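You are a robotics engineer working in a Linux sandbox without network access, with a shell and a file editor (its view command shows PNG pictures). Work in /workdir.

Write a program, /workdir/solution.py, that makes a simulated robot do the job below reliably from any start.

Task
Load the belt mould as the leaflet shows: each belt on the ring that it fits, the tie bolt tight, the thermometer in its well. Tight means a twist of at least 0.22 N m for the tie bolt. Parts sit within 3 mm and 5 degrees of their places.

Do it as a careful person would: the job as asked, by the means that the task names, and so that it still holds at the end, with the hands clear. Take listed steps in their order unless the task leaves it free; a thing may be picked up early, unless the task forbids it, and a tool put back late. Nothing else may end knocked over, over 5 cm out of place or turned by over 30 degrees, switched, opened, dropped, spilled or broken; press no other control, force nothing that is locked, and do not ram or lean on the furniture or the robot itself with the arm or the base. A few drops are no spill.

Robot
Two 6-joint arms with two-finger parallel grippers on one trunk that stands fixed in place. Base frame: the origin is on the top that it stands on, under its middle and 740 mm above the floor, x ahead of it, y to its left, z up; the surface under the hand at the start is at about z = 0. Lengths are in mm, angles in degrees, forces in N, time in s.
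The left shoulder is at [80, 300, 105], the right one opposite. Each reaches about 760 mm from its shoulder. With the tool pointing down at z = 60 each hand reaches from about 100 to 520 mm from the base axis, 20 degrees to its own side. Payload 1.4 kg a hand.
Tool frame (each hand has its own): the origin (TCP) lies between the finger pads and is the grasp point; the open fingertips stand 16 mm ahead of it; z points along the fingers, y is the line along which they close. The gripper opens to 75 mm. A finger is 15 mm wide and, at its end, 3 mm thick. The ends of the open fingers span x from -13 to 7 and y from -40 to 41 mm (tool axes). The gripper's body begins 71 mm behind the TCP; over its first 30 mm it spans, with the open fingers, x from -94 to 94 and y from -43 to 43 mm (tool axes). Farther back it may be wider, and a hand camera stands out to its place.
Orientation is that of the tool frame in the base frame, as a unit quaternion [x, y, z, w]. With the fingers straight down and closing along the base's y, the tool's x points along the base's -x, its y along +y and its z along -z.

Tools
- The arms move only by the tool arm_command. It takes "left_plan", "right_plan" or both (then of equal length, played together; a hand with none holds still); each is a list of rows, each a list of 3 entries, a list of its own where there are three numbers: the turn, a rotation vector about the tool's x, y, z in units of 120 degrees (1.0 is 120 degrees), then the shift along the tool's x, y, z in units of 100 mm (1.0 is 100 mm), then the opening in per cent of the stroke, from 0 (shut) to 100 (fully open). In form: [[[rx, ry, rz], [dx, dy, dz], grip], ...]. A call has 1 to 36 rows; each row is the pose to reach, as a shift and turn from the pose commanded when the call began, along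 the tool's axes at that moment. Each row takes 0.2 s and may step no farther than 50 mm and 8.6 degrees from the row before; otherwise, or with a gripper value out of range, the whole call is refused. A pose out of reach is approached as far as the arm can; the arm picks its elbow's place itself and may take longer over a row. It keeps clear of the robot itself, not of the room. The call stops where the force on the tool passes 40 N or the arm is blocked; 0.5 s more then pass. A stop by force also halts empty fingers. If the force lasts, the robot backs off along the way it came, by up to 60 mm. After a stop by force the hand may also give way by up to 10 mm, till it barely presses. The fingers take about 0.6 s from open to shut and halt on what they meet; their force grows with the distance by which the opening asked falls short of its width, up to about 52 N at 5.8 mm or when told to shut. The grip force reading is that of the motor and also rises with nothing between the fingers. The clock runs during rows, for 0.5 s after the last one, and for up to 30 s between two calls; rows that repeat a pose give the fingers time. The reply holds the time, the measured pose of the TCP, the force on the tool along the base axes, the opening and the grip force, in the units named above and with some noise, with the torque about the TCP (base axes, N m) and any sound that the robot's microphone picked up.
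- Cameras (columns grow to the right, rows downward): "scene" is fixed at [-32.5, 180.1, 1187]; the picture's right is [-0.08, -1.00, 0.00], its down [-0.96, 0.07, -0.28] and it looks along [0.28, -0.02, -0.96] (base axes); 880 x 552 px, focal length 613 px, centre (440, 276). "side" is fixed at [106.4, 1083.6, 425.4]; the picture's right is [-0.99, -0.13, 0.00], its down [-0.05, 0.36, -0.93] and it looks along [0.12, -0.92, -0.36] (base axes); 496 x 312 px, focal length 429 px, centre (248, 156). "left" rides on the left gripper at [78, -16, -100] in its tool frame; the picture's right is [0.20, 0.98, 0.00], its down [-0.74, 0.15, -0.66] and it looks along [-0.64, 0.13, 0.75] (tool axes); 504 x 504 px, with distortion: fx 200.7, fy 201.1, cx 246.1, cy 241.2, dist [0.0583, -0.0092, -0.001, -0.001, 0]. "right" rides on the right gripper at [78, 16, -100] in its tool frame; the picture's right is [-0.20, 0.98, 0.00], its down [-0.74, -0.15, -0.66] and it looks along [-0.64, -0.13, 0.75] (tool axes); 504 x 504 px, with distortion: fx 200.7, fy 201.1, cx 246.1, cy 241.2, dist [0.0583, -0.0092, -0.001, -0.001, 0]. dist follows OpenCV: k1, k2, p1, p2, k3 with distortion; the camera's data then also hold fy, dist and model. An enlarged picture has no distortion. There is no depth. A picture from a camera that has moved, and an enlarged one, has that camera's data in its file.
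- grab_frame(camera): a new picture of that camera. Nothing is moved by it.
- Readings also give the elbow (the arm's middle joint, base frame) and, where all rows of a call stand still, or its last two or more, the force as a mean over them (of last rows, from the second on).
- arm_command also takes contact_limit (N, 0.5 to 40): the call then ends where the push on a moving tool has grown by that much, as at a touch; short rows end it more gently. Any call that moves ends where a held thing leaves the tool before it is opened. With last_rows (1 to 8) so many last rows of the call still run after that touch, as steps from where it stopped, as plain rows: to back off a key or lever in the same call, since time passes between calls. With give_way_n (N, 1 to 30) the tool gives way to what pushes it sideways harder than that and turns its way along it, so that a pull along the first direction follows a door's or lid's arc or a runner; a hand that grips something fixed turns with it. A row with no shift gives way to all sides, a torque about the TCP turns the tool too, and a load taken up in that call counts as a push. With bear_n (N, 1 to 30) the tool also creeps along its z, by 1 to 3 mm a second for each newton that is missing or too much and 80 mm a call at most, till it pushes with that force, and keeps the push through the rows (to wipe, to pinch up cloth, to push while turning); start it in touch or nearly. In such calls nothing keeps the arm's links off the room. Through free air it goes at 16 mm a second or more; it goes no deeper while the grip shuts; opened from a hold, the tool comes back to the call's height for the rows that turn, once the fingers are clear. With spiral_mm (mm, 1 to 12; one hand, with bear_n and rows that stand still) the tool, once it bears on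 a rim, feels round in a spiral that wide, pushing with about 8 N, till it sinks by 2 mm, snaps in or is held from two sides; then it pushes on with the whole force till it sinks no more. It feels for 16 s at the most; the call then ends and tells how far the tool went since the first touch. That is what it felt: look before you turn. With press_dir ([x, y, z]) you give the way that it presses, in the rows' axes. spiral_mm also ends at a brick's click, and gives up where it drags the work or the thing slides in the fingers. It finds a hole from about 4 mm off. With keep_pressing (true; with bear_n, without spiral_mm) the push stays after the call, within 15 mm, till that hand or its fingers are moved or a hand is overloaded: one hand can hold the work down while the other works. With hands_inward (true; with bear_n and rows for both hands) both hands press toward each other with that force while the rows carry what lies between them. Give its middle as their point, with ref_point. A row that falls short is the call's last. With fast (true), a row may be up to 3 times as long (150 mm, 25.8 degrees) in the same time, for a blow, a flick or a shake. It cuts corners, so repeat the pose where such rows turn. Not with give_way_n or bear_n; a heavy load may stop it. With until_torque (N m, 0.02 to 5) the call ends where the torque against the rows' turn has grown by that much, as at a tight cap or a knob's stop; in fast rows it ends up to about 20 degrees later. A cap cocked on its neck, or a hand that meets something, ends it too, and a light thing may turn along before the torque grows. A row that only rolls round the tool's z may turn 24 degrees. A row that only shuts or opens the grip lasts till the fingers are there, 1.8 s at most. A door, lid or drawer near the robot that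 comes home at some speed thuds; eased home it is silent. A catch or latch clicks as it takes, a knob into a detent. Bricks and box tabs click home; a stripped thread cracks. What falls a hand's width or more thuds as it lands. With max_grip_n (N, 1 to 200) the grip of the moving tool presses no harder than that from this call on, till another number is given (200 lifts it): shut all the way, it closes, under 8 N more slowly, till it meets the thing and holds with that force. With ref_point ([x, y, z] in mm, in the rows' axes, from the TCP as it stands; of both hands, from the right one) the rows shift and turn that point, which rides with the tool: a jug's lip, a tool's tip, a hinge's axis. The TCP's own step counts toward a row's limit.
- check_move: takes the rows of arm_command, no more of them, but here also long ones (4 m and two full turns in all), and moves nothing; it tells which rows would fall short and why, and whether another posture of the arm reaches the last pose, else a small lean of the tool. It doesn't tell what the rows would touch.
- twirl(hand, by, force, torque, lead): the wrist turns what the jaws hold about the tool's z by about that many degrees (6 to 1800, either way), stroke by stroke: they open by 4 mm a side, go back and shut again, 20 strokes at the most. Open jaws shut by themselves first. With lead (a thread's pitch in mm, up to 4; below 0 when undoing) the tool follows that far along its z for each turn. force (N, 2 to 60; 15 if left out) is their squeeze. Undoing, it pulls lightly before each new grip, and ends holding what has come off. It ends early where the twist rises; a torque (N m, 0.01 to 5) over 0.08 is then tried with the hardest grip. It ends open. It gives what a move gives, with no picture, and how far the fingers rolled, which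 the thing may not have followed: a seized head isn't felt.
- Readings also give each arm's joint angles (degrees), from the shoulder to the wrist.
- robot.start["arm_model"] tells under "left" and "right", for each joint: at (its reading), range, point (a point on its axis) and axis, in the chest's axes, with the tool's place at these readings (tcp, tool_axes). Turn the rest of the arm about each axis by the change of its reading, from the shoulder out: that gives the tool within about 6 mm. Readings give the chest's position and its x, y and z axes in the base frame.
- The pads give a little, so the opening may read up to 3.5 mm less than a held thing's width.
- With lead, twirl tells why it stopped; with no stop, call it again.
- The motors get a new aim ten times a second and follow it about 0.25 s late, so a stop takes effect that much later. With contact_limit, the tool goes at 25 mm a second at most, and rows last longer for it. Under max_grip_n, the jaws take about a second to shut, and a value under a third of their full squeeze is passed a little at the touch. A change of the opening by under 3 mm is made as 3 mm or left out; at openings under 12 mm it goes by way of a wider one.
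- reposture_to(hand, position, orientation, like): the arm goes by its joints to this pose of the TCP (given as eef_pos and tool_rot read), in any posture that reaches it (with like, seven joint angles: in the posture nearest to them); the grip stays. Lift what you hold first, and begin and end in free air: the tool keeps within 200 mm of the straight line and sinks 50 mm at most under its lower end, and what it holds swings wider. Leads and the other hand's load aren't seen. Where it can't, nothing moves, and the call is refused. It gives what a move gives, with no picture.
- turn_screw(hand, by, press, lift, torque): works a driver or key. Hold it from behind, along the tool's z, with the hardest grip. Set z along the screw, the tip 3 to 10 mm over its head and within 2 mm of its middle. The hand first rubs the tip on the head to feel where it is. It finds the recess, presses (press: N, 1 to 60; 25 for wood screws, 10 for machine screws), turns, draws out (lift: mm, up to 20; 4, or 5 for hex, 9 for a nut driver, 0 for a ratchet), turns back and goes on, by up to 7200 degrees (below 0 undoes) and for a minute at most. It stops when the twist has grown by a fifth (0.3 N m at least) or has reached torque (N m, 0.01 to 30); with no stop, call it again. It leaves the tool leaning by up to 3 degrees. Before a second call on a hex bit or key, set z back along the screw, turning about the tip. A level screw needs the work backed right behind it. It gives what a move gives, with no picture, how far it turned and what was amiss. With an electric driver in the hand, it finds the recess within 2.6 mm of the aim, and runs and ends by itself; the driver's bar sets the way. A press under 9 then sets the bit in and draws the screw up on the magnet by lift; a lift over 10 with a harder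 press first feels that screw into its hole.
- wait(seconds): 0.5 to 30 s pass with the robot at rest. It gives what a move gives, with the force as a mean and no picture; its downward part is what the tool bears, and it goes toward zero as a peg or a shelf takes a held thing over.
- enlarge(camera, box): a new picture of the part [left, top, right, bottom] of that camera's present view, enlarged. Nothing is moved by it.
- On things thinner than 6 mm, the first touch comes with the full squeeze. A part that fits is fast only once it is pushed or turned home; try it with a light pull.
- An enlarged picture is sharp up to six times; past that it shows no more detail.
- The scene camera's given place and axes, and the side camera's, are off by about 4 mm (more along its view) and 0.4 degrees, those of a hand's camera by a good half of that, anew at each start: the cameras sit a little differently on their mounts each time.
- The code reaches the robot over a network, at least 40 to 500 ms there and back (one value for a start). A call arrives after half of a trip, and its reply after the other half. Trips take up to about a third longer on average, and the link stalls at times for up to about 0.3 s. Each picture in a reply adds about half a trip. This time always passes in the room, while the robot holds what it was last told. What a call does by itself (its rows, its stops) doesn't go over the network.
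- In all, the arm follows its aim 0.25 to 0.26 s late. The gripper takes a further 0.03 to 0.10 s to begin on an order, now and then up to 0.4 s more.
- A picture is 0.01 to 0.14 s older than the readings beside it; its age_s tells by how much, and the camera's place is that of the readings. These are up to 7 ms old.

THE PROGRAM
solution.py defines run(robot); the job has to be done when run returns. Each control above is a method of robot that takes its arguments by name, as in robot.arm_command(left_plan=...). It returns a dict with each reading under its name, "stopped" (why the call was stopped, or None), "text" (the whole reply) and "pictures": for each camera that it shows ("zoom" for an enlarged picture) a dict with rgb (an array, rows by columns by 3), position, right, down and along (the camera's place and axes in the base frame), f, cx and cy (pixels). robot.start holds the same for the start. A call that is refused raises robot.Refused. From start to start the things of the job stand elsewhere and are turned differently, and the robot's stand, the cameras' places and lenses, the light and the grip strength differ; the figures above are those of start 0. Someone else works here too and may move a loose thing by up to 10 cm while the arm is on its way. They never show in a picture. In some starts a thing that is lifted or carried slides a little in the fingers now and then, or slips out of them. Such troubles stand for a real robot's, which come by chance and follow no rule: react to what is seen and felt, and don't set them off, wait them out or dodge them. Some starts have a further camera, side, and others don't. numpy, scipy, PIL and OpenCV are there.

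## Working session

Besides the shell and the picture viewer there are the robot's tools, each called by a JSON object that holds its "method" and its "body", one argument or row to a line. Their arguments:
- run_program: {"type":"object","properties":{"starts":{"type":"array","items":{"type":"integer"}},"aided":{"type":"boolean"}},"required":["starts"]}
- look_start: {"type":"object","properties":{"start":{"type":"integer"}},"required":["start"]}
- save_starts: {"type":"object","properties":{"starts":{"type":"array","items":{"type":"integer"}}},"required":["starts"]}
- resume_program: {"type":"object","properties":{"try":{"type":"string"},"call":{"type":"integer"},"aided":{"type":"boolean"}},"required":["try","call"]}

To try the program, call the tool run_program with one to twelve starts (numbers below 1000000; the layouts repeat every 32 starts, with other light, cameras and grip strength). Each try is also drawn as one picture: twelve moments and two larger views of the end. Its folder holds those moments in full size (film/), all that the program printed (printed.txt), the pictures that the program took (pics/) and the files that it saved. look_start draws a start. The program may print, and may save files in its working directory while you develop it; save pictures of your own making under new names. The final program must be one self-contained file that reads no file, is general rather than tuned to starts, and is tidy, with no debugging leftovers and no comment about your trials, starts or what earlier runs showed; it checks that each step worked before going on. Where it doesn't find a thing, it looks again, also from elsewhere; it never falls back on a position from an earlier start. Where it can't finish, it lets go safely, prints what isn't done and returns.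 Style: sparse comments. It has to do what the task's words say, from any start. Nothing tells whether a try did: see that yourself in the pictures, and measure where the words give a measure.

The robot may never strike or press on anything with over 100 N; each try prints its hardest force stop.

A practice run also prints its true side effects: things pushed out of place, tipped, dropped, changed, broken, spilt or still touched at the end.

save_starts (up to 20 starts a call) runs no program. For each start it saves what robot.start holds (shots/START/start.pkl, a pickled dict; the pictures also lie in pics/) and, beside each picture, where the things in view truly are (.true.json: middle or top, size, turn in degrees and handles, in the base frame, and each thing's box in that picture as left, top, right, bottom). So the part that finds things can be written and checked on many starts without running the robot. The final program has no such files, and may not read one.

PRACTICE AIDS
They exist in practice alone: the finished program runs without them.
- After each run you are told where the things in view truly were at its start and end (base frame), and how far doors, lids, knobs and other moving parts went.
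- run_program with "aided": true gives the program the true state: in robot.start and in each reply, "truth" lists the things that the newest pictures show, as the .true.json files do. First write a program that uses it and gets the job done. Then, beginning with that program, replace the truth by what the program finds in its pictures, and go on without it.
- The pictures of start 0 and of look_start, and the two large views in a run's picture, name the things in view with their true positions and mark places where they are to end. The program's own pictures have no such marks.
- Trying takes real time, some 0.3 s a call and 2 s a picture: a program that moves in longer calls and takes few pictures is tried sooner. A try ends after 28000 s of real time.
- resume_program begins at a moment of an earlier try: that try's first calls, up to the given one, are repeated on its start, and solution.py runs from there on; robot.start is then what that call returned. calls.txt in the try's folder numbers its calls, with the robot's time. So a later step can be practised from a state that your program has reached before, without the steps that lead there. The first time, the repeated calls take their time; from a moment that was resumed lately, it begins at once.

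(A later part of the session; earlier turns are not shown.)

```bash
cd /workdir && cat dev/p60*.py dev/p70*.py
```

```text
# ---------------------------------------------------------------- knowing the table

LEAST_MERIT = dict.fromkeys(ROUND, 0.6) | {'base': 0.55, 'holder': 0.5, 'roll': 0.55, 'bolt': 0.52, 'thermometer': 0.48}
MOULD = [f'{kind} {size}' for size in SIZES for kind in ('ring', 'belt')] + ['cover', 'collar']
NEEDED = ['base', 'leaflet'] + MOULD + list(RODS)
SEATS = {f'{kind} {size}': 18 + 21 * i + rise for i, size in enumerate(SIZES) for kind, rise in (('ring', 0), ('belt', 8))}
SEATS.update(cover=123, collar=137)


def upright(T):
    return abs(T[2, 2]) > 0.95


class Table:
    """What stands where, kept up to date from pictures together with the errors of arms and cameras."""

    def __init__(self, robot):
        self.robot, self.estimate, self.things, self.stacked = robot, Estimate(), {}, {}
        self.arms = {hand: Arm(robot, hand, self.estimate) for hand in SIDES}
        self.cameras = {hand: arm.camera for hand, arm in self.arms.items()}
        self.lenses = {camera: View(picture) for camera, picture in robot.start['pictures'].items()}
        for camera in set(self.lenses) - set(SIDES):
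            T = self.lenses[camera].T
            self.cameras[camera] = Frame(self.estimate, camera, T, freedom((4, 4, 8), (0.4, 0.4, 0.4), T[:3, :3]))

    def __getitem__(self, name):
        return self.things[name].pose

    def middle(self, name):
        return apply(self[name], SHAPES[name].centre)

    def put(self, name, T, doubt=8.0):
        """Notes a thing as lying free at the pose T."""
        if name in RODS and not upright(T):
            free = rod_freedom(T, doubt, 4.0)
        else:
            free = freedom((doubt, doubt, 0), (0, 0, 0 if isinstance(SHAPES[name], Lathe) else 3))
        self.things[name] = Frame(self.estimate, name, T, free, pivot=apply(T, SHAPES[name].centre))
        self.stacked.pop(name, None)
        for part, local in list(self.stacked.items()) * (name == 'base'):
            self.fix(part, local)

    def fix(self, name, local):
        """Notes a part as sitting on the mould, at a pose given from the base."""
        self.stacked[name] = local
        self.mount(name, self.things['base'], local, freedom((0.4, 0.4, 4 if name in RODS else 0.2)))

    def forget(self, name):
        self.stacked.pop(name, None)
        for each in [name] + list(self.stacked) * (name == 'base'):
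            self.things.pop(each, None)

    def mount(self, name, parent, T, free, pivot=None):
        """Notes a thing as riding on a hand or on the base, at the pose T there."""
        self.things[name] = Frame(self.estimate, name, T, free, parent, pivot)

    def solids(self, but=()):
        return [(SHAPES[name], thing.pose) for name, thing in self.things.items() if name not in but]

    def aim_view(self, view, but=()):
        """Gives a view its camera's best known pose and all that may hide things from it."""
        view.T, view.screens = self.cameras[view.camera].pose, self.solids(but)
        for hand, arm in self.arms.items():
            if 'fingers' not in but:
                view.screens.append((fingers(arm.width), arm.pose))
            if hand == view.camera:
                view.screens.append((PALM, arm.pose))
            else:
                centres, radii = arm.balls(arm.q, body_balls(hand))
                view.screens.append((Balls(centres, 0.75 * radii), np.eye(4)))

    def take(self, camera, box=None):
        if box is None:
            return self.robot.grab_frame(camera=camera)['pictures'][camera]
        return self.robot.enlarge(camera=camera, box=box)['pictures']['zoom']

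    def view(self, camera, picture):
        view = View(picture, camera)
        self.aim_view(view)
        return view

    def wide(self, camera):
        return self.view(camera, self.take(camera))

    def close_up(self, camera, point, radius):
        """An enlarged view of a ball round a point."""
        lens = self.lenses[camera]
        lens.T = self.cameras[camera].pose
        half = np.clip(radius * lens.scale(point) / lens.size[1], 0.09, 0.49) * lens.size
        centre = np.clip(lens.project(point), half, lens.size - half)
        return self.view(camera, self.take(camera, np.r_[centre - half, centre + half].round().astype(int).tolist()))

    def overview(self, camera):
        width, height = self.lenses[camera].size.tolist()
        boxes = [[width * i // 3, height * j // 3, width * (i + 1) // 3, height * (j + 1) // 3]
                 for i in range(3) for j in range(3)]
        return self.view(camera, stitched(self.take(camera), [self.take(camera, box) for box in boxes], 2.4))

    def measure(self, view, frame, shape, least=0.55, blur=1.0, steel=False):
        """Fits a shape that rides on a frame, and corrects the estimate by it; gives the fit if it holds."""
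        camera, T, C = self.cameras[view.camera], frame.pose, view.T
        pivot = apply(T, shape.centre)
        if Contour(view, shape, T, most=60).share < 0.2:
            return None

        def drift():
            D = C @ inv(camera.pose) @ frame.pose @ inv(T)
            return np.r_[apply(D, pivot) - pivot, rotvec(D[:3, :3])]

        H = self.estimate.slopes(camera.keys + frame.keys, drift)
        free = np.linalg.cholesky(2 * H @ self.estimate.P @ H.T + np.diag([1, 1, 1, 0.2, 0.2, 0.2])).T
        fit = Fit(view, shape, T, free, steel)
        if fit.support < least or fit.share < 0.2 or fit.count < 15:
            return None
        noise = blur * np.hypot(0.3, 0.15 * view.scale(pivot))
        root = np.linalg.cholesky(fit.firmness * min(10, fit.count / 8) / noise ** 2 + 1e-9 * np.eye(6)).T
        back = inv(free.T)
        return fit if self.estimate.update(root @ back @ H, lambda: root @ (back @ drift() - fit.x), 6.0) else None

    def sight(self, view, name, least=0.55):
        self.aim_view(view, [name])
        thing, shape, least = self.things[name], SHAPES[name], least - 0.1 * (name in RODS)
        return (self.measure(view, thing, shape, least, steel=name in RODS)
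                or self.measure(view, thing, shape, least, steel=name not in RODS))

    def sight_fingers(self, view):
        self.aim_view(view, ['fingers'])
        view.screens = []
        arm = self.arms[view.camera]
        return self.measure(view, arm, fingers(arm.width), 0.5)

    def landmarks(self, view):
        """The things that stand still and are well within a view, the largest first."""
        names = [name for name, thing in self.things.items() if name in ('base', 'holder', *ROUND)
                 and thing.parent not in self.arms.values()]
        px = view.project(np.array([self.middle(name) for name in names]))
        sizes = {name: SHAPES[name].bound * view.scale(self.middle(name)) for name in names}
        return sorted((name for name, p in zip(names, px) if (0 < p).all() and (p < view.size).all()
                       and 10 < sizes[name] < 600), key=sizes.get, reverse=True)

    def align(self, view, most=8):
        """Corrects the estimate by the landmarks in a view, first as a whole; gives how many fit."""
        names = self.landmarks(view)[:most]
        if len(names) > 1:
            self.aim_view(view, names)
            group = Body(*[(SHAPES[name], inv(self[names[0]]) @ self[name]) for name in names])
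            self.measure(view, self.things[names[0]], group, 0.35, 6.0)
        return sum(bool(self.sight(view, name)) for name in names)

    def free_for(self, name, T):
        """Whether a thing at the pose T leaves room for those already found."""
        centre = apply(T, SHAPES[name].centre)
        for other in set(self.things) - {name, *RODS}:
            if name in RODS and not upright(T) and other.split()[0] in ('belt', 'holder'):
                continue
            local = apply(inv(self[other]), centre[None]) * [1, 1, 0] + 5 * UP
            if SHAPES[other].distance(local)[0] < 9 or (other in ROUND and norm(local[0, :2]) < SHAPES[other].radius):
                return False
        return True

    def discover(self, search, names):
        self.aim_view(search.view)
        names = [name for name in names if name not in self.things and name not in self.stacked]
        found = [each for name in names for each in search.candidates(name, self.free_for)]
        for score, name, T in sorted(found, key=lambda each: -each[0]):
            if name not in self.things and score > LEAST_MERIT[name] and self.free_for(name, T):
                self.put(name, T, 15.0)
                self.sight(search.view, name, 0.4)

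    def discover_leaflet(self, view):
        self.aim_view(view)
        base = self['base']
        free = freedom((40, 20, 2), (1, 0, 4), base[:3, :3])
        fit = max((Fit(view, LEAFLET, base @ shift(x, 340), free, True) for x in (-100, -50, 0)),
                  key=lambda fit: fit.support * fit.share ** 0.3)
        if fit.support > 0.4 and fit.share > 0.3:
            self.put('leaflet', fit.T)

    def survey(self, view, *region):
        """Adds what a view shows of the things not yet found, the large ones first."""
        search = Search(view, *region)
        self.discover(search, ['base', 'holder', 'roll'])
        if 'base' in self.things and 'leaflet' not in self.things:
            self.discover_leaflet(view.halved())
        self.discover(search, MOULD)
        self.discover(search, RODS)


# ---------------------------------------------------------------- moving about

PARKED = np.array([0, -27.7, 96.6, 33.1, 0, 0])
EFFORT = np.array([6.0, 6.0, 5.0, 3.5, 3.0, 1.5])


def shortfall(value, enough):
    """A cost that grows from 0 to 1 as a margin shrinks from enough to nothing."""
    return np.clip(1 - value / enough, 0, None) ** 2


def lifted(T, height):
    return shift(z=height) @ T


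class Room:
    """The free space for one arm, with what it holds."""

    def __init__(self, table, arm, opening=None, but=(), alone=False):
        self.arm = arm
        self.carried = self.riding(table, arm, arm.opening if opening is None else opening, but)
        self.solids = table.solids([*but, *(each.load for each in table.arms.values())]) + [(MAST, np.eye(4))]
        self.solids += [(PEDESTAL, shift(*each.foot)) for each in table.arms.values() if each is not arm]
        if 'leaflet' in table.things:
            self.solids += [(BOARD, table['leaflet']), (BOXES, table['leaflet'])]
        for other in table.arms.values():
            if other is not arm and not alone:
                carried = self.riding(table, other, other.width, but)
                self.solids.append((Balls(*other.balls(other.q, carried)), np.eye(4)))

    @staticmethod
    def riding(table, arm, opening, but=()):
        balls = [hand_balls(arm.hand, opening)]
        if arm.load and arm.load not in but:
            balls.append(load_balls(SHAPES[arm.load], table.things[arm.load].local))
        return np.vstack(balls)

    def gaps(self, qs, floor=0.0):
        """The least distance to anything, for each set of joint angles."""
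        centres, radii = self.arm.balls(qs, self.carried)
        gaps = np.minimum(centres[..., 2] - radii - floor, 60)
        for shape, T in self.solids:
            near = np.nonzero(norm(centres - apply(T, shape.centre), axis=-1) - radii - shape.bound < np.minimum(gaps, 40))
            if len(near[0]):
                gaps[near] = np.minimum(gaps[near], shape.distance(apply(inv(T), centres[near])) - radii[near[-1]])
        riding = slice(-len(self.carried), None)
        own = norm(centres[:, riding, None] - centres[:, None, :7], axis=-1) - radii[riding, None] - radii[:7]
        return np.minimum(gaps.min(1), own.min((1, 2)) + 5)

    def best(self, paths, extra=0.0, least=2.0, enough=12.0):
        """Of tool poses by [step of a path, kind, variant]: each kind's least awkward variant, and its cost."""
        paths = np.asarray(paths)
        qs = self.arm.joints(paths)
        play = slack(qs).min(0)
        heights = (paths[..., 2, :3] @ self.carried[:, :3].T + paths[..., 2, 3:] - self.carried[:, 3]).min(0)
        strain = shortfall(qs[..., 2].min(0) - 14, 35) + 2 * shortfall(play, 12) + norm(qs[0, ..., 4:] / [90, 150], axis=-1)
        strain += extra + 4 * shortfall(heights[..., self.carried[:, 3] > 10].min(-1), enough)
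        strain[(play < 2) | (heights.min(-1) < least - 1)] = np.inf
        variants, costs = np.zeros(len(play), int), np.full(len(play), np.inf)
        for choice in strain.argsort(1).T:
            i = np.flatnonzero(strain[np.arange(len(play)), choice] < costs)
            if not len(i):
                break
            gaps = np.min([self.gaps(q[i, choice[i]], -enough) for q in qs], 0)
            cost = np.where(gaps < least, np.inf, 4 * shortfall(gaps, enough) + strain[i, choice[i]])
            variants[i] = np.where(cost < costs[i], choice[i], variants[i])
            costs[i] = np.minimum(cost, costs[i])
        return variants, costs

    def route(self, start, goal):
        """Waypoints in joint space, from a road map whose roads are checked as they are wanted."""
        ends = np.array([start, goal])
        margins, places = self.gaps(ends, 10), forward(self.arm.hand, ends)[:, :3, 3]
        random = np.random.default_rng(1)
        for spread, least in ((0.7, 22), (1.5, 22), (1.5, 14), (2.5, 6)):
            t = random.random((250, 1))
            noise = random.normal(size=(250, 6)) * random.random((250, 1)) * spread * [18, 25, 25, 10, 12, 12]
            noise[:, 3] -= noise[:, 1] + noise[:, 2]
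            high = [np.r_[q[0], PARKED[1:4], q[4:] * k] for q in ends for k in (0, 1)]
            high += [self.arm.joints(lifted(T, rise)) for T in self.arm.at(ends) for rise in (25, 50)]
            nodes = np.clip(np.vstack([start + t * (goal - start) + noise, high]), LOWEST + 3, HIGHEST - 3)
            nodes = nodes[~np.isnan(nodes).any(1)]
            nodes = np.vstack([ends, nodes[self.gaps(nodes, 10) > 20]])
            lengths = cdist(nodes * EFFORT, nodes * EFFORT)
            costs, checked = lengths + 30, set()
            while len(checked) < 900:
                total, before = dijkstra(costs, indices=0, return_predecessors=True)
                if total[1] > 1e6:
                    break
                path = [1]
                while path[0]:
                    path.insert(0, before[path[0]])
                roads = [road for road in zip(path, path[1:]) if road not in checked]
                if not roads:
                    return list(nodes[path])
                for i, j in roads:
                    qs = np.linspace(nodes[i], nodes[j], int(lengths[i, j] / 14) + 3)
                    gaps, away = self.gaps(qs, 10), cdist(forward(self.arm.hand, qs)[:, :3, 3], places)
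                    clear = (gaps > (np.minimum(margins, 0.7 * margins) - 2 + away * least / 100).min(1, initial=least)).all()
                    toll = lengths[i, j] * 4 * shortfall(gaps, 40).mean() if clear else 1e7
                    costs[i, j] = costs[j, i] = costs[i, j] + toll
                    checked |= {(i, j), (j, i)}
        raise Trouble(f'no free way for the {self.arm.hand} arm')

    def paced(self, waypoints, step):
        """Rows along straight legs in joint space, easing in and out of each leg and slow where it is tight."""
        rows = []
        for a, b in zip(waypoints, waypoints[1:]):
            qs = np.linspace(a, b, 25)
            far = norm(np.diff(self.arm.balls(qs, self.carried)[0], axis=0), axis=-1).max(1)
            speeds = np.clip(0.9 * self.gaps((qs[1:] + qs[:-1]) / 2), 10, step)
            times = np.r_[0, np.cumsum(np.maximum(far / speeds, np.abs(b - a).max() / 24 / 7) + 1e-6)]
            ramp = np.cumsum([0.4] + [1] * int(times[-1]) + [0.5, 0.1])
            rows += [a + (b - a) * t for t in np.interp(ramp / ramp[-1], times / times[-1], np.linspace(0, 1, 25))]
        return rows


class Mover:
    """Takes the arms from place to place, and their cameras to what they are to see."""

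    def __init__(self, table):
        self.table, self.arms = table, list(table.arms.values())

    def other(self, arm):
        return next(each for each in self.arms if each is not arm)

    def travel(self, arm, goal, opening=None, settle=True):
        """Goes to a tool pose or to joint angles, by a free way."""
        goal = arm.joints(goal) if goal.ndim == 2 else goal
        if slack(goal) < -1.5:
            raise Trouble(f'{arm.hand} arm cannot reach')
        room = Room(self.table, arm, max(arm.opening, opening or 0, arm.width))
        rows = room.paced(room.route(arm.aim, goal), 30 if arm.load else 40)
        (arm.settle if settle else arm.play)(rows, opening)

    def park(self, arm, turn=75):
        goal = PARKED + [turn * SIDES[arm.hand], 0, 0, 0, 0, 0]
        if np.abs(arm.aim - goal).max() > 4:
            self.travel(arm, goal, settle=False)

    def vantage(self, arm, point, distance, aside=0, tilt=0):
        """A tool pose from which the hand's camera sees a point well, and its cost."""
        yaws, tilts, nearer = np.mgrid[-75:76:15, -30:91:6, 0:3].reshape(3, -1)
        ahead = bearing(point - arm.foot)
        poses = np.array([downward(point, ahead + a, t) @ shift(5, 0, distance * (0.22 * k - 1))
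                          for a, t, k in zip(yaws, tilts, nearer)])
        room = Room(self.table, arm, alone=not self.other(arm).load)
        variants, costs = room.best([[poses]], np.abs(yaws - aside) / 15 + np.abs(tilts - tilt) / 25 + nearer / 2, 20, 45)
        return poses[variants[0]], costs[0]

    def behold(self, arm, point, distance=170, aside=0, tilt=0):
        """Brings a hand's camera to look at a point; gives its wide view, or None if it cannot."""
        T, cost = self.vantage(arm, point, distance, aside, tilt)
        if np.isinf(cost):
            return None
        if not self.other(arm).load:
            self.park(self.other(arm))
        self.travel(arm, T)
        view = self.table.wide(arm.hand)
        self.table.sight_fingers(view)
        self.table.align(view)
        return view

    def unfold(self):
        """Lifts both hands from where they start to above all that stands on the table."""
        for arm in self.arms:
            arm.play(Room(self.table, arm).paced([arm.aim, np.r_[arm.aim[0], PARKED[1:]]], 40))

    def look_from_above(self, wanted):
        """Surveys with the fixed camera, with the arms swung here and there, until the wanted things are found."""
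        for turns in ((80, 80), (-5, -5), (40, 120), (120, 40)):
            if all(name in self.table.things for name in wanted):
                return
            for arm, turn in zip(self.arms, turns):
                self.park(arm, turn)
            self.table.survey(self.table.overview('scene'))

    def look_around(self, wanted):
        """Goes over the table with the hands' cameras, until the wanted things are found."""
        spots = apply(self.table['base'], [(x, y, 0) for x in (0, -220, 220, -440, 440) for y in (-150, 120)])
        for spot in spots:
            if all(name in self.table.things for name in wanted):
                return
            view = self.behold(min(self.arms, key=lambda arm: self.vantage(arm, spot, 210)[1]), spot, 210)
            if view:
                self.table.survey(view, spot[:2] - 230, spot[:2] + 230)

    def calibrate(self, arm):
        """Looks at known things from several postures, which shows the errors of the arm."""
        points = [self.table.middle(name) for name in self.table.things if name in ('base', *ROUND)]
        points.sort(key=lambda point: norm(point - arm.foot))
        points = sorted(points[:7], key=lambda point: bearing(point - arm.foot))
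        middle = np.mean(points, 0)
        for point, distance, aside in ((middle, 200, 0), (points[0], 150, -30), (points[-1], 150, 30),
                                       (self.table.middle('base'), 170, -30)):
            self.behold(arm, point, distance, aside)
```

```bash
cd /workdir && cat dev/p75*.py dev/p80*.py
```

```text
# ---------------------------------------------------------------- taking and leaving things

PAD = np.array([-1.5, 0.0, 8.0])
FINGERTIPS = np.array([(5, 0, 14.5), (-6.5, 0, 12.1)])
SPINS = np.array([pose(rz(a)) for a in range(0, 360, 10)])


class Hold:
    """A way to hold a thing: its pose T in the tool frame, and the width between the pads."""

    def __init__(self, T, width, force, cost=0.0):
        self.T, self.width, self.force, self.cost = T, width, force, cost
        self.opening = min(width + 12, STROKE)
        self.height = apply(inv(T), PAD)[2]


def part_holds(name):
    """Rings by their body, belts by their wall, the others by their sides."""
    radius, kind = SHAPES[name].radius, name.split()[0]
    width, force, tips = {'ring': (2 * radius - 8, 30, 10.5), 'belt': (4, 12, 7.5)}.get(kind, (2 * radius, 30, 3.5))
    holds = []
    for tilt in range(-35, 51, 5):
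        tool = downward((0, 0, 0), 0, tilt) @ shift(*-PAD)
        tool = lifted(tool, tips - apply(tool, FINGERTIPS)[:, 2].min())
        for aside in (radius - 1.65, 1.65 - radius) if kind == 'belt' else (0,):
            holds.append(Hold(inv(shift(y=aside) @ tool), width, force, abs(tilt - 8) / 40))
    return holds


def rod_holds(shape, height, width, slants, cost):
    """Holds across the axis at a height; slant is the angle from the fingers to the rod's tip."""
    outline = np.vstack([beads((6, 0, 14), (6, 0, -70), 29), beads((-6, 0, 12), (-78, 0, -71), 37)])
    hand = np.vstack([outline + [0, width / 2 + 2.5, 0], beads((-90, 0, -60), (90, 0, -80), 40)])
    poses = [shift(*PAD) @ pose(ry(180 + slant)) @ shift(z=-height) for slant in slants]
    return [Hold(T, width, 35, cost + (slant < 0) / 2) for T, slant in zip(poses, slants)
            if shape.distance(apply(inv(T), hand)).min() > 2]


def both_ways(*span):
    return [sign * slant for slant in range(*span) for sign in (1, -1)]


HOLDS = {name: part_holds(name) for name in MOULD}
HOLDS['bolt'] = [hold for height, width, cost in ((120, 8, 0), (108, 8, 0.3), (80, 8, 0.6), (162, 38, 2))
                 for hold in rod_holds(BOLT, height, width, both_ways(54, 125, 10), cost)]
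HOLDS['thermometer'] = (rod_holds(THERMOMETER, 62, 38, range(-50, 111, 10), 0)
                        + rod_holds(THERMOMETER, 22, 3.8, both_ways(90, 181, 15), 0)
                        + rod_holds(THERMOMETER, 34, 3.8, both_ways(75, 121, 15), 0.5))
RESTS = {'bolt': [pose(rz(yaw)) @ lying(85, 11.5, 5.5) for yaw in range(0, 360, 30)],
         'thermometer': [ON_DIAL] + [pose(rz(yaw)) @ lying(34, 12, 17) for yaw in range(0, 360, 45)]}
MEETINGS = [pose(rz(yaw) @ ry(90), (x, 0, z)) @ shift(z=-40)
            for x, z in ((230, 200), (330, 230), (400, 300)) for yaw in (-115, -90, -65, 65, 90, 115)]


def backed(T, distance, in_air=False):
    """Tool poses drawn back from a grasp: along the fingers, or as nearly upwards as the pads allow."""
    way = -T[..., :3, 2] if in_air else unit(UP - T[..., 2:3, 1] * T[..., :3, 1])
    T = T.copy()
    T[..., :3, 3] += distance * way
    return T


def aligned(R, T):
    """The pose with the origin and axis of T whose spin about that axis is nearest to the turn R."""
    return pose(swing(R[:3, 2], T[:3, 2]) @ R[:3, :3], T[:3, 3])


class Plan:
    """For each hand and hold of a thing: what it costs to get it to its goal, and where to take it first."""

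    def __init__(self, costs):
        self.costs, self.stations = costs, {}

    def add(self, stations, stances, partners=None):
        """Allows for a change of grip at each station: on the table or, between partner holds, in the air."""
        before = self.costs.copy()
        for T in stations:
            here = stances(T)
            onward = here + before
            onward = onward.min() if partners is None else np.where(partners, onward[::-1, None], np.inf).min(2)
            for key in zip(*np.nonzero(here + onward + 1 < self.costs)):
                self.stations[key] = T, partners is not None
            self.costs = np.minimum(self.costs, here + onward + 1)


class Handler(Mover):
    """Picks things up, hands them over and sets them down."""

    def holder(self, name):
        return next((arm for arm in self.arms if arm.load == name), None)

    def stances(self, arm, name, T, holds, backs=(0, 20, 50), but=(), in_air=False, alone=True):
        """For each hold of a thing at the pose T: the best spin about its axis, and the cost."""
        poses = T @ SPINS @ inv([hold.T for hold in holds])[:, None]
        openings = np.array([hold.opening for hold in holds])
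        askew = np.abs(poses[..., 2, 1]) * (0 if in_air else 3)
        spins, costs = np.zeros(len(holds), int), np.zeros(len(holds))
        for opening in set(openings):
            i = openings == opening
            room = Room(self.table, arm, opening, [name, *but], alone)
            spins[i], costs[i] = room.best([backed(poses[i], back, in_air) for back in backs], askew[i])
        return SPINS[spins], costs + [hold.cost / 2 for hold in holds]

    def ratings(self, name, T, **options):
        return np.array([self.stances(arm, name, T, HOLDS[name], **options)[1] for arm in self.arms])

    def rests(self, name):
        """Poses in which a thing may be left on the table, with room round it and near both arms."""
        table, shape = self.table, SHAPES[name]
        spots = apply(table['base'], np.mgrid[-330:331:30, -150:181:30, 0:1].reshape(3, -1).T)
        solids = table.solids([name]) + [(MAST, np.eye(4))] + [(PEDESTAL, shift(*arm.foot)) for arm in self.arms]
        awkward = sum((norm(spots - arm.foot, axis=1) - 330) ** 2 for arm in self.arms) ** 0.5
        attitudes, rests = RESTS.get(name, [np.eye(4)] * 3), []
        for T in attitudes:
            axis = apply(T, np.linspace(0, shape.top, 6)[:, None] * UP) * [1, 1, 0] + 6 * UP
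            points = (spots[:, None] + axis).reshape(-1, 3)
            gaps = np.min([solid.distance(apply(inv(S), points)) for solid, S in solids], 0)
            gaps = gaps.reshape(len(spots), -1).min(1) - shape.radius
            best = np.argmin(awkward + 300 * shortfall(gaps, 60) + 1e4 * (gaps < 10))
            rests += [shift(*spots[best]) @ T] * int(gaps[best] >= 10)
            awkward = awkward + 150 / len(attitudes) * (norm(spots - spots[best], axis=1) < 70)
        return rests

    def check_place(self, arm, name, margin):
        """Makes sure that a thing lies where it is thought to; seeks it nearby if not."""
        table = self.table
        was = table.middle(name)
        view = table.close_up(arm.hand, was, SHAPES[name].bound + margin)
        if table.sight(view, name):
            return
        if self.holder(name):
            return self.sight_load(self.holder(name), view)
        table.put(name, table[name], 6.0)
        if not table.sight(view, name, 0.6):
            table.forget(name)
            table.survey(table.wide(arm.hand), was[:2] - 170, was[:2] + 170)
            raise Trouble(f'{name} was not where it had been seen')

    def pick(self, arm, name, hold, spin):
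        """Takes a thing from the table, or from the other hand."""
        table, giver = self.table, self.holder(name)
        turn = table[name] @ spin

        def grasp(back):
            return backed(aligned(turn, table[name]) @ inv(hold.T), back, bool(giver))

        if not giver:
            self.park(self.other(arm))
        self.travel(arm, grasp(50), hold.opening)
        self.check_place(arm, name, 35)
        arm.go(grasp(20))
        self.check_place(arm, name, 18)
        if arm.go(grasp(0), 6, 1.4, shake=1.3, shaking=0.8, free=False) > 4:
            raise Trouble(f'something keeps the hand from {name}')
        self.close_on(arm, name, hold)
        if giver:
            giver.grip(giver.hold.opening + 8)
            giver.load = None
        leaving = giver or arm
        leaving.play(leaving.line(backed(leaving.at(leaving.aim), 45, bool(giver)), 10))
        if name in RODS:
            self.sight_load(arm)

    def close_on(self, arm, name, hold):
        arm.grip(0, max_grip_n=hold.force)
        if not max(hold.width - 4.5, 1.0) < arm.width < hold.width + 2.5:
            arm.grip(hold.opening)
            raise Trouble(f'the grip on {name} failed')
        held = inv(arm.pose) @ self.table[name]
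        held[1, 3] += hold.T[1, 3] - apply(held, hold.height * UP)[1]
        arm.load, arm.hold = name, hold
        self.doubt_hold(arm, held)

    def doubt_hold(self, arm, held=None, scale=1.0):
        """Allows for the load having slid in the fingers."""
        held = self.table.things[arm.load].local if held is None else held
        free = freedom((1.5 * scale, 0.5, 1.5 * scale), (1.5, 2.5 * scale, 1.5))
        self.table.mount(arm.load, arm, held, free, PAD)

    def sight_load(self, arm, view=None):
        table = self.table
        view = view or table.close_up(arm.hand, table.middle(arm.load), SHAPES[arm.load].bound + 20)
        for scale, least in ((1, 0.55), (4, 0.6)):
            self.doubt_hold(arm, scale=scale)
            if table.sight(view, arm.load, least):
                return
        raise Trouble(f'{arm.load} is not seen in the hand')

    def bearer(self, arm, T, **options):
        """The spin about its axis in which a hand best brings its load to the pose T, as a turn of the load."""
        held = copy(arm.hold)
        held.T = self.table.things[arm.load].local
        spins, costs = self.stances(arm, arm.load, T, [held], **options)
        if np.isinf(costs[0]):
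            raise Trouble(f'{arm.hand} arm cannot bring {arm.load} to its place')
        return T @ spins[0] @ inv(held.T)

    def carrying(self, arm, turn, T):
        """The tool pose near a given turn that puts the load's origin and axis on those of T."""
        held = self.table.things[arm.load].local
        return aligned(turn @ held, T) @ inv(held)

    def release(self, arm, opening):
        arm.grip(opening)
        name, arm.load = arm.load, None
        self.table.put(name, self.table[name], 3.0)

    def set_down(self, arm, T):
        name, turn = arm.load, self.bearer(arm, T, backs=(2, 35))
        self.travel(arm, backed(self.carrying(arm, turn, T), 25))
        self.sight_load(arm)
        arm.go(self.carrying(arm, turn, T), 5, 2.0, shake=1.3, shaking=0.8, free=False)
        self.release(arm, arm.hold.opening)
        self.table.put(name, T, 3.0)
        arm.go(backed(arm.at(arm.aim), 45), 10)
        self.check_place(arm, name, 30)

    def plan(self, name, goal_costs):
        """Adds changes of grip to a plan until there is an easy way to the goal."""
        plan, start = Plan(goal_costs), self.ratings(name, self.table[name])
        heights = np.array([hold.height for hold in HOLDS[name]])
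        partners = heights - heights[:, None] > 25
        if name == 'thermometer' and (start + plan.costs).min() > 5:
            plan.add(MEETINGS, lambda T: self.ratings(name, T, backs=(0, 50), in_air=True), partners)
        for enough in (5 + 3 * (name in RODS), 99):
            if (start + plan.costs).min() > enough:
                plan.add(self.rests(name), lambda T: self.ratings(name, T))
        return plan

    def take(self, name, plan):
        """Takes a thing with the hand and hold that suit a plan best; gives their numbers."""
        giver = self.holder(name)
        ways = [self.stances(arm, name, self.table[name], HOLDS[name], in_air=bool(giver), alone=not giver)
                for arm in self.arms]
        costs = plan.costs + [cost + (np.inf if arm is giver else 0) for arm, (_, cost) in zip(self.arms, ways)]
        a, h = np.unravel_index(costs.argmin(), costs.shape)
        if np.isinf(costs[a, h]):
            raise Trouble(f'no hand can take {name}')
        self.pick(self.arms[a], name, HOLDS[name][h], ways[a][0][h])
        return a, h

    def fetch(self, name, goal_costs):
        """Gets a thing into a hand that can bring it to its goal; gives that arm."""
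        plan = self.plan(name, goal_costs)
        for _ in range(5):
            key = self.take(name, plan)
            arm = self.arms[key[0]]
            if key not in plan.stations:
                return arm
            T, in_air = plan.stations[key]
            if in_air:
                self.travel(arm, self.carrying(arm, self.bearer(arm, T, backs=(0, 50), in_air=True), T))
                self.sight_load(arm)
            else:
                self.set_down(arm, T)
        raise Trouble(f'{name} does not come within reach')


# ---------------------------------------------------------------- stacking the mould

class Stacker(Handler):
    """Puts rings, belts, cover and collar on the base."""

    def seat(self, name):
        """Where a part belongs: on the axis of the part that it slips over."""
        below = ['base'] + [other for other in MOULD[:MOULD.index(name)] if not other.startswith('belt')]
        return shift(*self.table[below[-1]][:2, 3], SEATS[name])

    def see_mould(self, arm, name):
        """Looks at the top of the mould, where the named part belongs; gives the view."""
        below = (['base'] + MOULD[:MOULD.index(name)])[-3:]
        for radius in (65, 150)[len(below) == 1:]:
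            view = self.table.close_up(arm.hand, self.seat(name)[:3, 3] + 10 * UP, radius)
            if sum(bool(self.table.sight(view, other)) for other in below):
                return view
        raise Lost('the mould is not where it had been seen')

    def stack(self, name):
        table, belt = self.table, name.startswith('belt')
        touch = 13 if belt else 5
        way = dict(backs=(8 * belt, touch + 25), but=['base', 'ring' + name[4:]])
        arm = self.holder(name) or self.fetch(name, self.ratings(name, self.seat(name), **way))
        turn = self.bearer(arm, self.seat(name), **way)

        def over(height):
            return self.carrying(arm, turn, lifted(self.seat(name), height))

        self.travel(arm, over(touch + 22))
        for step in range(5):
            self.sight_load(arm, self.see_mould(arm, name))
            if step and norm((table[name] - self.seat(name))[:2, 3]) < 0.8 + 0.2 * step:
                break
            arm.go(over(touch + 4), 8, 1.2)
        # A belt is let go when the finger inside it is about to meet its ring.
        lowest = 14 + SEATS[name] - apply(over(0), FINGERTIPS)[:, 2].min() if belt else -0.5
        arm.go(over(lowest), 3, 2.0, shake=1.2, shaking=0.8, free=False)
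        self.release(arm, arm.width + 4 if belt else arm.hold.opening)
        for _ in range(4):
            arm.go(lifted(arm.at(arm.aim), 28), 6)
            if self.seated(arm, name):
                return
            if not belt or norm((table[name] - self.seat(name))[:2, 3]) > 8:
                break
            self.press_belt(arm, name)
        table.put(name, table[name], 3.0)
        raise Trouble(f'{name} does not sit in its place')

    def press_belt(self, arm, name):
        """Pushes a belt that hangs on its ring down with both fingertips."""
        T = arm.at(arm.aim)
        T = pose(swing(T[:3, 1], T[:3, 1] * [1, 1, 0]) @ T[:3, :3])
        tips = apply(T, FINGERTIPS)
        T[:3, 3] = self.seat(name)[:3, 3] + 12 * UP - [*tips.mean(0)[:2], tips[:, 2].min()]
        arm.go(lifted(T, 16), 8, 1.0, opening=2 * SHAPES[name].radius - 7)
        arm.go(lifted(T, -0.5), 2, 2.0, shake=1.2, shaking=0.8, free=False)

    def seated(self, arm, name):
        """Looks whether a part sits in its place, and if so notes it as part of the mould."""
        table = self.table
        base = table.things['base']
        for scale in (1, 2.5):
            table.mount(name, base, inv(base.pose) @ self.seat(name), scale * freedom((1.5, 1.5, 3), (4, 4, 0)))
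            if table.sight(self.see_mould(arm, name), name):
                break
        else:
            table.forget(name)
            raise Trouble(f'{name} is not seen in its place')
        off, lean = (table[name] - self.seat(name))[:3, 3], angle(table[name][:3, 2], UP)
        log(name, arm.hand, 'off', off.round(1), round(lean, 1))
        if norm(off) > 2.2 or lean > 3.5:
            return False
        table.fix(name, inv(base.pose) @ shift(*off[:2] / 2) @ self.seat(name))
        return True
```

```bash
cd /workdir && cat dev/p85*.py dev/p90*.py dev/dbg.py
```

```text
# ---------------------------------------------------------------- bolt and thermometer

# What each goes into, the mouth of its hole there, how far the hand takes it in, and how far it then sinks.
HOLES = {'bolt': ('collar', 16 * UP, 95, 139), 'thermometer': ('base', WELL_AT, 24, 30)}
KNOB_HEIGHT = 161
# The knob is held on the axis of the wrist's last joint, so that one joint alone turns it.
KNOB_IN_HAND = np.array([-44.0, 0.0, -41.0])
STROKE_END = 100
PITCH = 1.25
SNUG, TIGHT = 0.28, 0.38


class Loader(Stacker):
    """Puts the bolt and the thermometer into their holes, and tightens the bolt."""

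    def mouth(self, name):
        part, place = HOLES[name][:2]
        return shift(*apply(self.table[part], place))

    def watch(self, name, camera):
        """Looks at a rod and the mould together; tells whether both were seen."""
        table, shape = self.table, SHAPES[name]
        view = table.close_up(camera, (table.middle(name) + self.mouth(name)[:3, 3]) / 2, shape.bound + 45)
        marks = MOULD[-4:] if name == 'bolt' else ['base'] + MOULD[:4]
        return sum(bool(table.sight(view, mark)) for mark in marks) and bool(table.sight(view, name))

    def stray(self, name):
        """How far the tip of a rod is beside its hole, and how unsure that is."""
        table = self.table

        def offset():
            return (table[name] - self.mouth(name))[:2, 3]

        H = table.estimate.slopes(table.things[name].keys + table.things[HOLES[name][0]].keys, offset)
        return norm(offset()), np.sqrt(np.linalg.eigvalsh(H @ table.estimate.P @ H.T)[-1])

    def depth(self, name):
        return (self.mouth(name) - self.table[name])[2, 3]

    def line_up(self, arm, name, over):
        """Brings the tip just over its hole, while the other hand looks on from one side and another."""
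        watcher = self.other(arm)
        for step, aside in enumerate((-40, 40, 0, -40, 40, 0)):
            point = self.mouth(name)[:3, 3] + SHAPES[name].bound / 2 * UP
            if not step or self.stray(name)[1] > 0.6:
                self.behold(watcher, point, SHAPES[name].bound + 130, aside, 50)
            seen = [camera for camera in self.table.cameras if self.watch(name, camera)]
            off, unsure = self.stray(name)
            log(name, 'seen by', seen, round(off, 1), round(unsure, 2))
            if not seen:
                self.sight_load(arm)
            elif step and off < 1.0 + 0.2 * step and unsure < 0.5 + 0.15 * step:
                return
            arm.go(over(8), 8, 1.5, self.table.things[name].local[:3, 3])
        raise Trouble(f'{name} does not come over its hole')

    def insert(self, name):
        table, depth = self.table, HOLES[name][2]
        way = dict(backs=(0, depth / 2, depth + 35))
        goal = lifted(self.mouth(name), -depth)
        arm = self.holder(name) or self.fetch(name, self.ratings(name, goal, **way))
        self.park(self.other(arm))
        turn = self.bearer(arm, goal, **way)

        def over(height):
            return self.carrying(arm, turn, lifted(self.mouth(name), height))

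        self.travel(arm, over(35))
        self.sight_load(arm)
        self.line_up(arm, name, over)
        arm.go(over(-16), 2, shake=1.0, shaking=0.8, free=False)
        self.doubt_hold(arm, scale=2)
        seen = [camera for camera in table.cameras if self.watch(name, camera)]
        log(name, 'seen by', seen, (table[name] - self.mouth(name))[:3, 3], angle(table[name][:3, 2], UP))
        if not seen or self.depth(name) < 8 or self.stray(name)[0] > 5:
            raise Trouble(f'{name} does not go into its hole')
        if arm.go(over(-depth), 4, shake=1.0, shaking=0.7, free=False) > 12:
            raise Trouble(f'{name} sticks in its hole')
        self.release(arm, 56)
        self.note_rod(name, HOLES[name][3])
        arm.go(backed(arm.at(arm.aim), 55, True), 10)
        self.confirm_rod(name)

    def note_rod(self, name, depth):
        self.table.fix(name, inv(self.table['base']) @ lifted(self.mouth(name), -depth))

    def confirm_rod(self, name):
        """Looks whether a rod stands in its hole, from where the cameras are and then from nearer."""
        table, point = self.table, self.table.middle(name) + SHAPES[name].bound / 2 * UP
        for arm in [None, *self.arms]:
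            if arm:
                self.behold(arm, point, 210, 0, 50)
            if any(self.watch(name, camera) for camera in table.cameras) or table.sight(table.wide(arm.hand if arm else 'scene'), name):
                log(name, 'stands', (table[name] - self.mouth(name))[:3, 3])
                return
        table.forget(name)
        raise Trouble(f'{name} is not seen in its hole')

    def on_knob(self, arm, roll=0.0, above=0.0):
        knob = apply(self.table['bolt'], (KNOB_HEIGHT + above) * UP)
        return downward(knob, bearing(knob - arm.foot) - roll) @ shift(*-KNOB_IN_HAND)

    def reach_knob(self):
        """Brings the open fingers of the better placed hand down round the knob; gives that arm."""
        table = self.table
        arm = max(self.arms, key=lambda each: slack(each.joints(self.on_knob(each))))
        self.park(self.other(arm))
        above = max((h for h in (0, 6, 12, 18, 24) if slack(arm.joints(self.on_knob(arm, 0, h))) > 0), default=0)
        self.travel(arm, self.on_knob(arm, 0, above), STROKE)
        for _ in range(2):
            view = table.close_up(arm.hand, self.mouth('bolt')[:3, 3], 70)
            if not sum(bool(table.sight(view, mark)) for mark in MOULD[-4:]):
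                raise Lost('the mould is not where it had been seen')
            if arm.go(self.on_knob(arm), 6, 1.0, KNOB_IN_HAND) > 4:
                raise Trouble('something keeps the hand from the knob')
        return arm

    def stroke(self, arm, idle):
        """Turns the held knob, in small steps once it resists; tells whether it has got tight."""
        twists = np.zeros(6)
        while arm.aim[5] < STROKE_END - 3:
            if twists[-1] > 0.12:
                arm.roll(arm.aim[5] + 6, 7)
            else:
                try:
                    arm.roll(STROKE_END, 7.5, until_torque=0.22)
                except Stopped:
                    arm.roll(arm.aim[5] + 5, 7)
            twists = np.r_[twists[1:], arm.twist - idle]
            log('twist', 0, arm.q[5], round(arm.twist, 2), arm.width, 'lag', round(arm.aim[5] - arm.q[5], 1), 'tcp', round(-arm.told[:3, 2] @ arm.reply[f'{arm.hand}_wrist_torque'], 2), arm.reply.get(arm.hand + '_mean force'))
            if twists[-2:].mean() > TIGHT or twists.min() > SNUG:
                return True
        return False

    def tighten(self, name):
        """Screws the bolt in, stroke by stroke, until it resists with well over the twist asked for."""
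        arm, idle = self.reach_knob(), []
        for stroke in range(20):
            arm.roll(-STROKE_END, 22, fast=True)
            idle.append(-arm.twist)
            log('idle', round(idle[-1], 2), 'lag', round(arm.aim[5] - arm.q[5], 1))
            sunk = min(stroke * PITCH * STROKE_END / 180, 5)
            arm.go(self.on_knob(arm, -STROKE_END, -sunk), 6, 1.3, KNOB_IN_HAND, shake=1.3)
            arm.grip(0, max_grip_n=36)
            held = 30 < arm.width < 43
            self.tightened = held and self.stroke(arm, np.clip(np.mean(idle), 0, 0.15))
            arm.grip(62)
            if not held:
                raise Trouble('the grip on the knob failed')
            if self.tightened:
                self.note_rod(name, 144)
                arm.roll(0, 8, opening=STROKE)
                return
        raise Trouble('the bolt does not get tight')


# ---------------------------------------------------------------- the job

MOST_TRIES = 7


class Job(Loader):
    """Takes the steps in their order, and tries again where one goes wrong."""

    def __init__(self, table):
        super().__init__(table)
        self.tightened = False

    def steps_left(self):
        steps = [(self.stack, name) for name in MOULD] + [(self.insert, 'bolt'), (self.tighten, 'bolt'), (self.insert, 'thermometer')]
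        return [(action, name) for action, name in steps
                if not (self.tightened if action == self.tighten else name in self.table.stacked)]

    def get_ready(self):
        self.unfold()
        self.look_from_above(NEEDED)
        if 'base' not in self.table.things:
            raise Trouble('the mould base is nowhere to be seen')
        for arm in self.arms:
            self.calibrate(arm)

    def seek(self, name):
        if name not in self.table.things:
            self.look_from_above([name])
            self.look_around([name])
        if name not in self.table.things:
            raise Trouble(f'{name} is nowhere to be seen')

    def uncover(self, name):
        """Lays a rod aside that lies on or hard by a part."""
        table = self.table
        for rod in RODS:
            if rod == name or rod not in table.things or rod in table.stacked or self.holder(name):
                continue
            points = apply(inv(table[name]), load_balls(SHAPES[rod], table[rod])[:, :3])
            if SHAPES[name].distance(points).min() < 9 or np.isinf(self.ratings(name, table[name]).min()):
                self.lay_aside(rod)

    def lay_aside(self, name):
        rests = self.rests(name)
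        costs = np.array([self.ratings(name, T) for T in rests])
        if not rests:
            raise Trouble(f'there is no room to lay {name} down')
        arm = self.holder(name)
        if arm:
            key = self.arms.index(arm), HOLDS[name].index(arm.hold)
        else:
            key = self.take(name, Plan(costs.min(0)))
        self.set_down(self.arms[key[0]], rests[costs[:, key[0], key[1]].argmin()])

    def find_mould(self):
        """Finds the base anew, with all that sits on it."""
        table, was = self.table, self.table['base']
        for turns in (None, (80, 80), (40, 120), (120, 40)):
            for arm, turn in zip(self.arms, turns or ()):
                self.park(arm, turn)
            table.forget('base')
            table.survey(table.overview('scene'))
            if 'base' in table.things:
                return
            table.put('base', was)
        raise Trouble('the mould base is nowhere to be seen')

    def recover(self, trouble, failures):
        """Gets the hands clear after a step has gone wrong, and notes what they no longer hold."""
        for arm in self.arms:
            if arm.load:
                arm.grip(0)
                if arm.width < max(arm.hold.width - 6, 1.0):
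                    self.table.forget(arm.load)
                    arm.load = None
            if not arm.load and arm.opening < 10:
                arm.grip(20)
            if Room(self.table, arm).gaps(arm.q[None])[0] < 15:
                rise = next((h for h in (30, 15) if slack(arm.joints(lifted(arm.pose, h))) > 0), 0)
                arm.go(lifted(arm.pose, rise), 6, free=False)
        if isinstance(trouble, Lost):
            self.find_mould()
        for arm in self.arms:
            if arm.load and failures % 2 == 0:
                self.lay_aside(arm.load)

    def work(self):
        failures, trouble = Counter(), None
        while self.steps_left():
            step = action, name = self.steps_left()[0]
            try:
                if trouble:
                    self.recover(trouble, failures[step])
                trouble = None
                self.seek(name)
                if name not in self.table.stacked:
                    self.uncover(name)
                action(name)
            except (Trouble, self.table.robot.Refused) as error:
                trouble = error
                failures[step] += 1
                print(f'{action.__name__} {name}: {error}')
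                if failures[step] >= MOST_TRIES:
                    return

    def clear_hands(self):
        for arm in self.arms:
            if arm.load:
                self.lay_aside(arm.load)
        for arm in self.arms:
            self.park(arm)


def run(robot):
    job = Job(Table(robot))
    for phase in (job.get_ready, job.work, job.clear_hands):
        try:
            phase()
        except (Trouble, robot.Refused) as error:
            print(error)
    left = [f'{action.__name__} {name}' for action, name in job.steps_left()]
    print('Not done: ' + ', '.join(left) if left else 'The mould is loaded.')


# ---- dev hooks
import pickle,time,os
from PIL import Image
np.set_printoptions(precision=1,suppress=True,linewidth=200)
LOG=open('log.txt','w');CROPS=[];T0=time.time();NCALL=[0]
def log(*a): print('%4.0f c%d'%(time.time()-T0,NCALL[0]),*a,file=LOG,flush=True)
_print=print
def print(*a,**k):
    if 'file' not in k: log('#',*a)
    _print(*a,**k)
def things_of(r):
    t=r.get('truth') or []
    if isinstance(t,dict): t=t.get('things') or [x for v in t.values() for x in (v.get('things',[]) if isinstance(v,dict) else v if isinstance(v,list) else [])]
    return [x for x in t if isinstance(x,dict) and 'name' in x and 'size' in x and 'centre' in x]
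class Counted:
    def __init__(s,r): s.r=r;s.start=r.start;s.Refused=r.Refused;s.truth={}
    def __getattr__(s,k):
        f=getattr(s.r,k)
        def g(**kw):
            NCALL[0]+=1;r=f(**kw);s.last=r
            for x in things_of(r):
                k=(x['name'],round(x['size'][0]) if 'belt' in x['name'] else 0);now=(np.array(x['centre']),x.get('tilt'))
                if k in s.truth and norm(s.truth[k][0]-now[0])>3 and 'nolog' not in kw: log('  TRUE',k[0][:14],k[1],s.truth[k][0],'->',now[0],'tilt',now[1])
                s.truth[k]=now
            for a,b in r.items():
                if 'sound' in a or 'hear' in a: log('  SOUND',b)
            return r
        return g
def _dots(im,view,shape,T,f,steel):
    v=view.part(apply(T,shape.centre),shape.bound,steel);k=Contour(v,shape,T)
    if len(k.px):
        for p,o in zip(k.px-v.c+view.c,k.offsets(2.3)):
            cv2.circle(im,tuple(np.int32(f(p)*16)),12,(0,255,0) if abs(o)<1.3 else (255,0,0),-1,cv2.LINE_AA,4)
_measure=Table.measure
def measure(self,view,frame,shape,least=0.55,blur=1.0,steel=False):
    name=next((n for n,s in SHAPES.items() if s is shape),'fingers' if isinstance(frame,Arm) else 'group')
    before=inv(view.T)@frame.pose;last={}
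    init=Fit.__init__
    def spy(f,*a,**k): init(f,*a,**k);last['f']=f
    Fit.__init__=spy
    try: r=_measure(self,view,frame,shape,least,blur,steel)
    finally: Fit.__init__=init
    f=last.get('f')
    if f is not None:
        log('   see',view.camera,name,'OK' if r else 'no','sup %.2f sh %.2f'%(f.support,f.share),'moved',apply(f.T,shape.centre)-f.pivot,'%.1f'%gap(f.T,f.start)[1])
        if view.rgb.shape[1]<900:
            if not hasattr(view,'im'): view.im=view.rgb.copy();view.n=NCALL[0]
            if name!='group':
                _dots(view.im,view,shape,f.T,lambda p:p,steel)
                Image.fromarray(view.im).save('v%03d.jpg'%view.n,quality=88)
    return r
Table.measure=measure
_settle=Arm.settle
def settle(self,qs,*a,**k):
    _settle(self,qs,*a,**k);W=forward(self.hand,qs[-1])
    log('  settle',self.hand,len(qs),'err',self.told[:3,3]-W[:3,3],'%.1f'%gap(self.told,W)[1],'q',self.q.round(),'F',self.reply[self.hand+'_force'],'w',self.width,'dr',self.track['droop'])
Arm.settle=settle
_grip=Arm.grip
def grip(self,*a,**k):
    _grip(self,*a,**k);log('  grip',a,k,self.width,self.reply[self.hand+'_gripper_force'])
Arm.grip=grip
def checkpoint(table,tag):
    robot=table.robot;table.robot=None
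    for a in table.arms.values(): a.robot=None
    keep={c:v.traced for c,v in table.lenses.items()}
    st=dict(x=table.estimate.x,P=table.estimate.P,slots=table.estimate.slots,
      things={n:(t.anchor,t.free,t.parent and (t.parent.hand if isinstance(t.parent,Arm) else t.parent.key),t.pivot) for n,t in table.things.items()},
      stacked=table.stacked,holds={h:a.load and HOLDS[a.load].index(a.hold) for h,a in table.arms.items()},arms={h:(a.command,a.opening,a.load,a.camera.anchor) for h,a in table.arms.items()},call=NCALL[0],pics=PICS[0])
    pickle.dump(st,open(f'ck_{tag}.pkl','wb'));table.robot=robot
    for a in table.arms.values(): a.robot=robot
    log('checkpoint',tag)
PICS=[None]
def begin(robot):
    r=Counted(robot);PICS[0]=robot.start['pictures'];return Table(r)
def restore(robot,path):
    st=pickle.load(open(path,'rb'));r=Counted(robot);r.start=dict(robot.start,pictures=st['pics']);PICS[0]=st['pics'];NCALL[0]=st['call']
    t=Table(r)
    for h,(c,o,l,m) in st['arms'].items(): a=t.arms[h];a.sent,a.opening,a.load=c,o,l;a.track.P[:6,:6]*=0.02;a.camera.anchor=m;a.camera.pivot=m[:3,3]
    for n,(A,F,p,v) in sorted(st['things'].items(),key=lambda kv:kv[1][2] is not None):
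        t.things[n]=Frame(t.estimate,n,A,F,p and (t.arms.get(p) or t.things[p]),v)
    for h,v in st.get('holds',{}).items():
        if t.arms[h].load: t.arms[h].hold=HOLDS[t.arms[h].load][v]
    t.stacked=st.get('stacked') or {n:f.local for n,f in t.things.items() if f.parent is t.things['base']}
    t.estimate.x,t.estimate.P,t.estimate.slots=st['x'],st['P'],st['slots']
    return t
_pick=Handler.pick
def pick(self,arm,name,hold,spin):
    log('pick',name,arm.hand,'axis',hold.T[:3,2].round(2),'at',hold.T[:3,3]);_pick(self,arm,name,hold,spin)
Handler.pick=pick
_plan=Handler.plan
def plan(self,name,g):
    t=time.time();p=_plan(self,name,g);log('plan',name,'%.1fs'%(time.time()-t),'direct',np.min(g,1),'stations',len(p.stations));return p
Handler.plan=plan
def _wrap(cls,fn):
    f=getattr(cls,fn)
    def g(self,*a,**k):
        log('>>',fn,*[x.hand if isinstance(x,Arm) else x[:3,3] if isinstance(x,np.ndarray) and x.ndim==2 else x for x in a]);return f(self,*a,**k)
    g.__name__=fn;setattr(cls,fn,g)
for _f in ('stack','insert','tighten','recover','lay_aside','find_mould','look_from_above','look_around','set_down','press_belt','clear_hands'): _wrap(Job,_f)
_seek=Job.seek
def seek(self,name):
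    checkpoint(self.table,'%d'%NCALL[0]);_seek(self,name)
Job.seek=seek
_survey=Table.survey
def survey(self,view,*a):
    had=set(self.things);t=time.time();_survey(self,view,*a)
    log('survey',view.camera,'%.0fs'%(time.time()-t),[(n,self.middle(n).round()) for n in self.things if n not in had] if had else '','missing',[n for n in NEEDED if n not in self.things])
    if view.rgb.shape[1]>900: Image.fromarray(view.rgb).save('s%03d.jpg'%NCALL[0],quality=92)
Table.survey=survey
_run=run
def run(robot):
    PICS[0]=robot.start['pictures']
    try: _run(Counted(robot))
    except Exception:
        import traceback;log(traceback.format_exc());_print(traceback.format_exc()[-400:])
def resume(robot,path,tightened=False):
    job=Job(restore(robot,path));job.tightened=tightened;job.work();job.clear_hands();print(job.steps_left())
```

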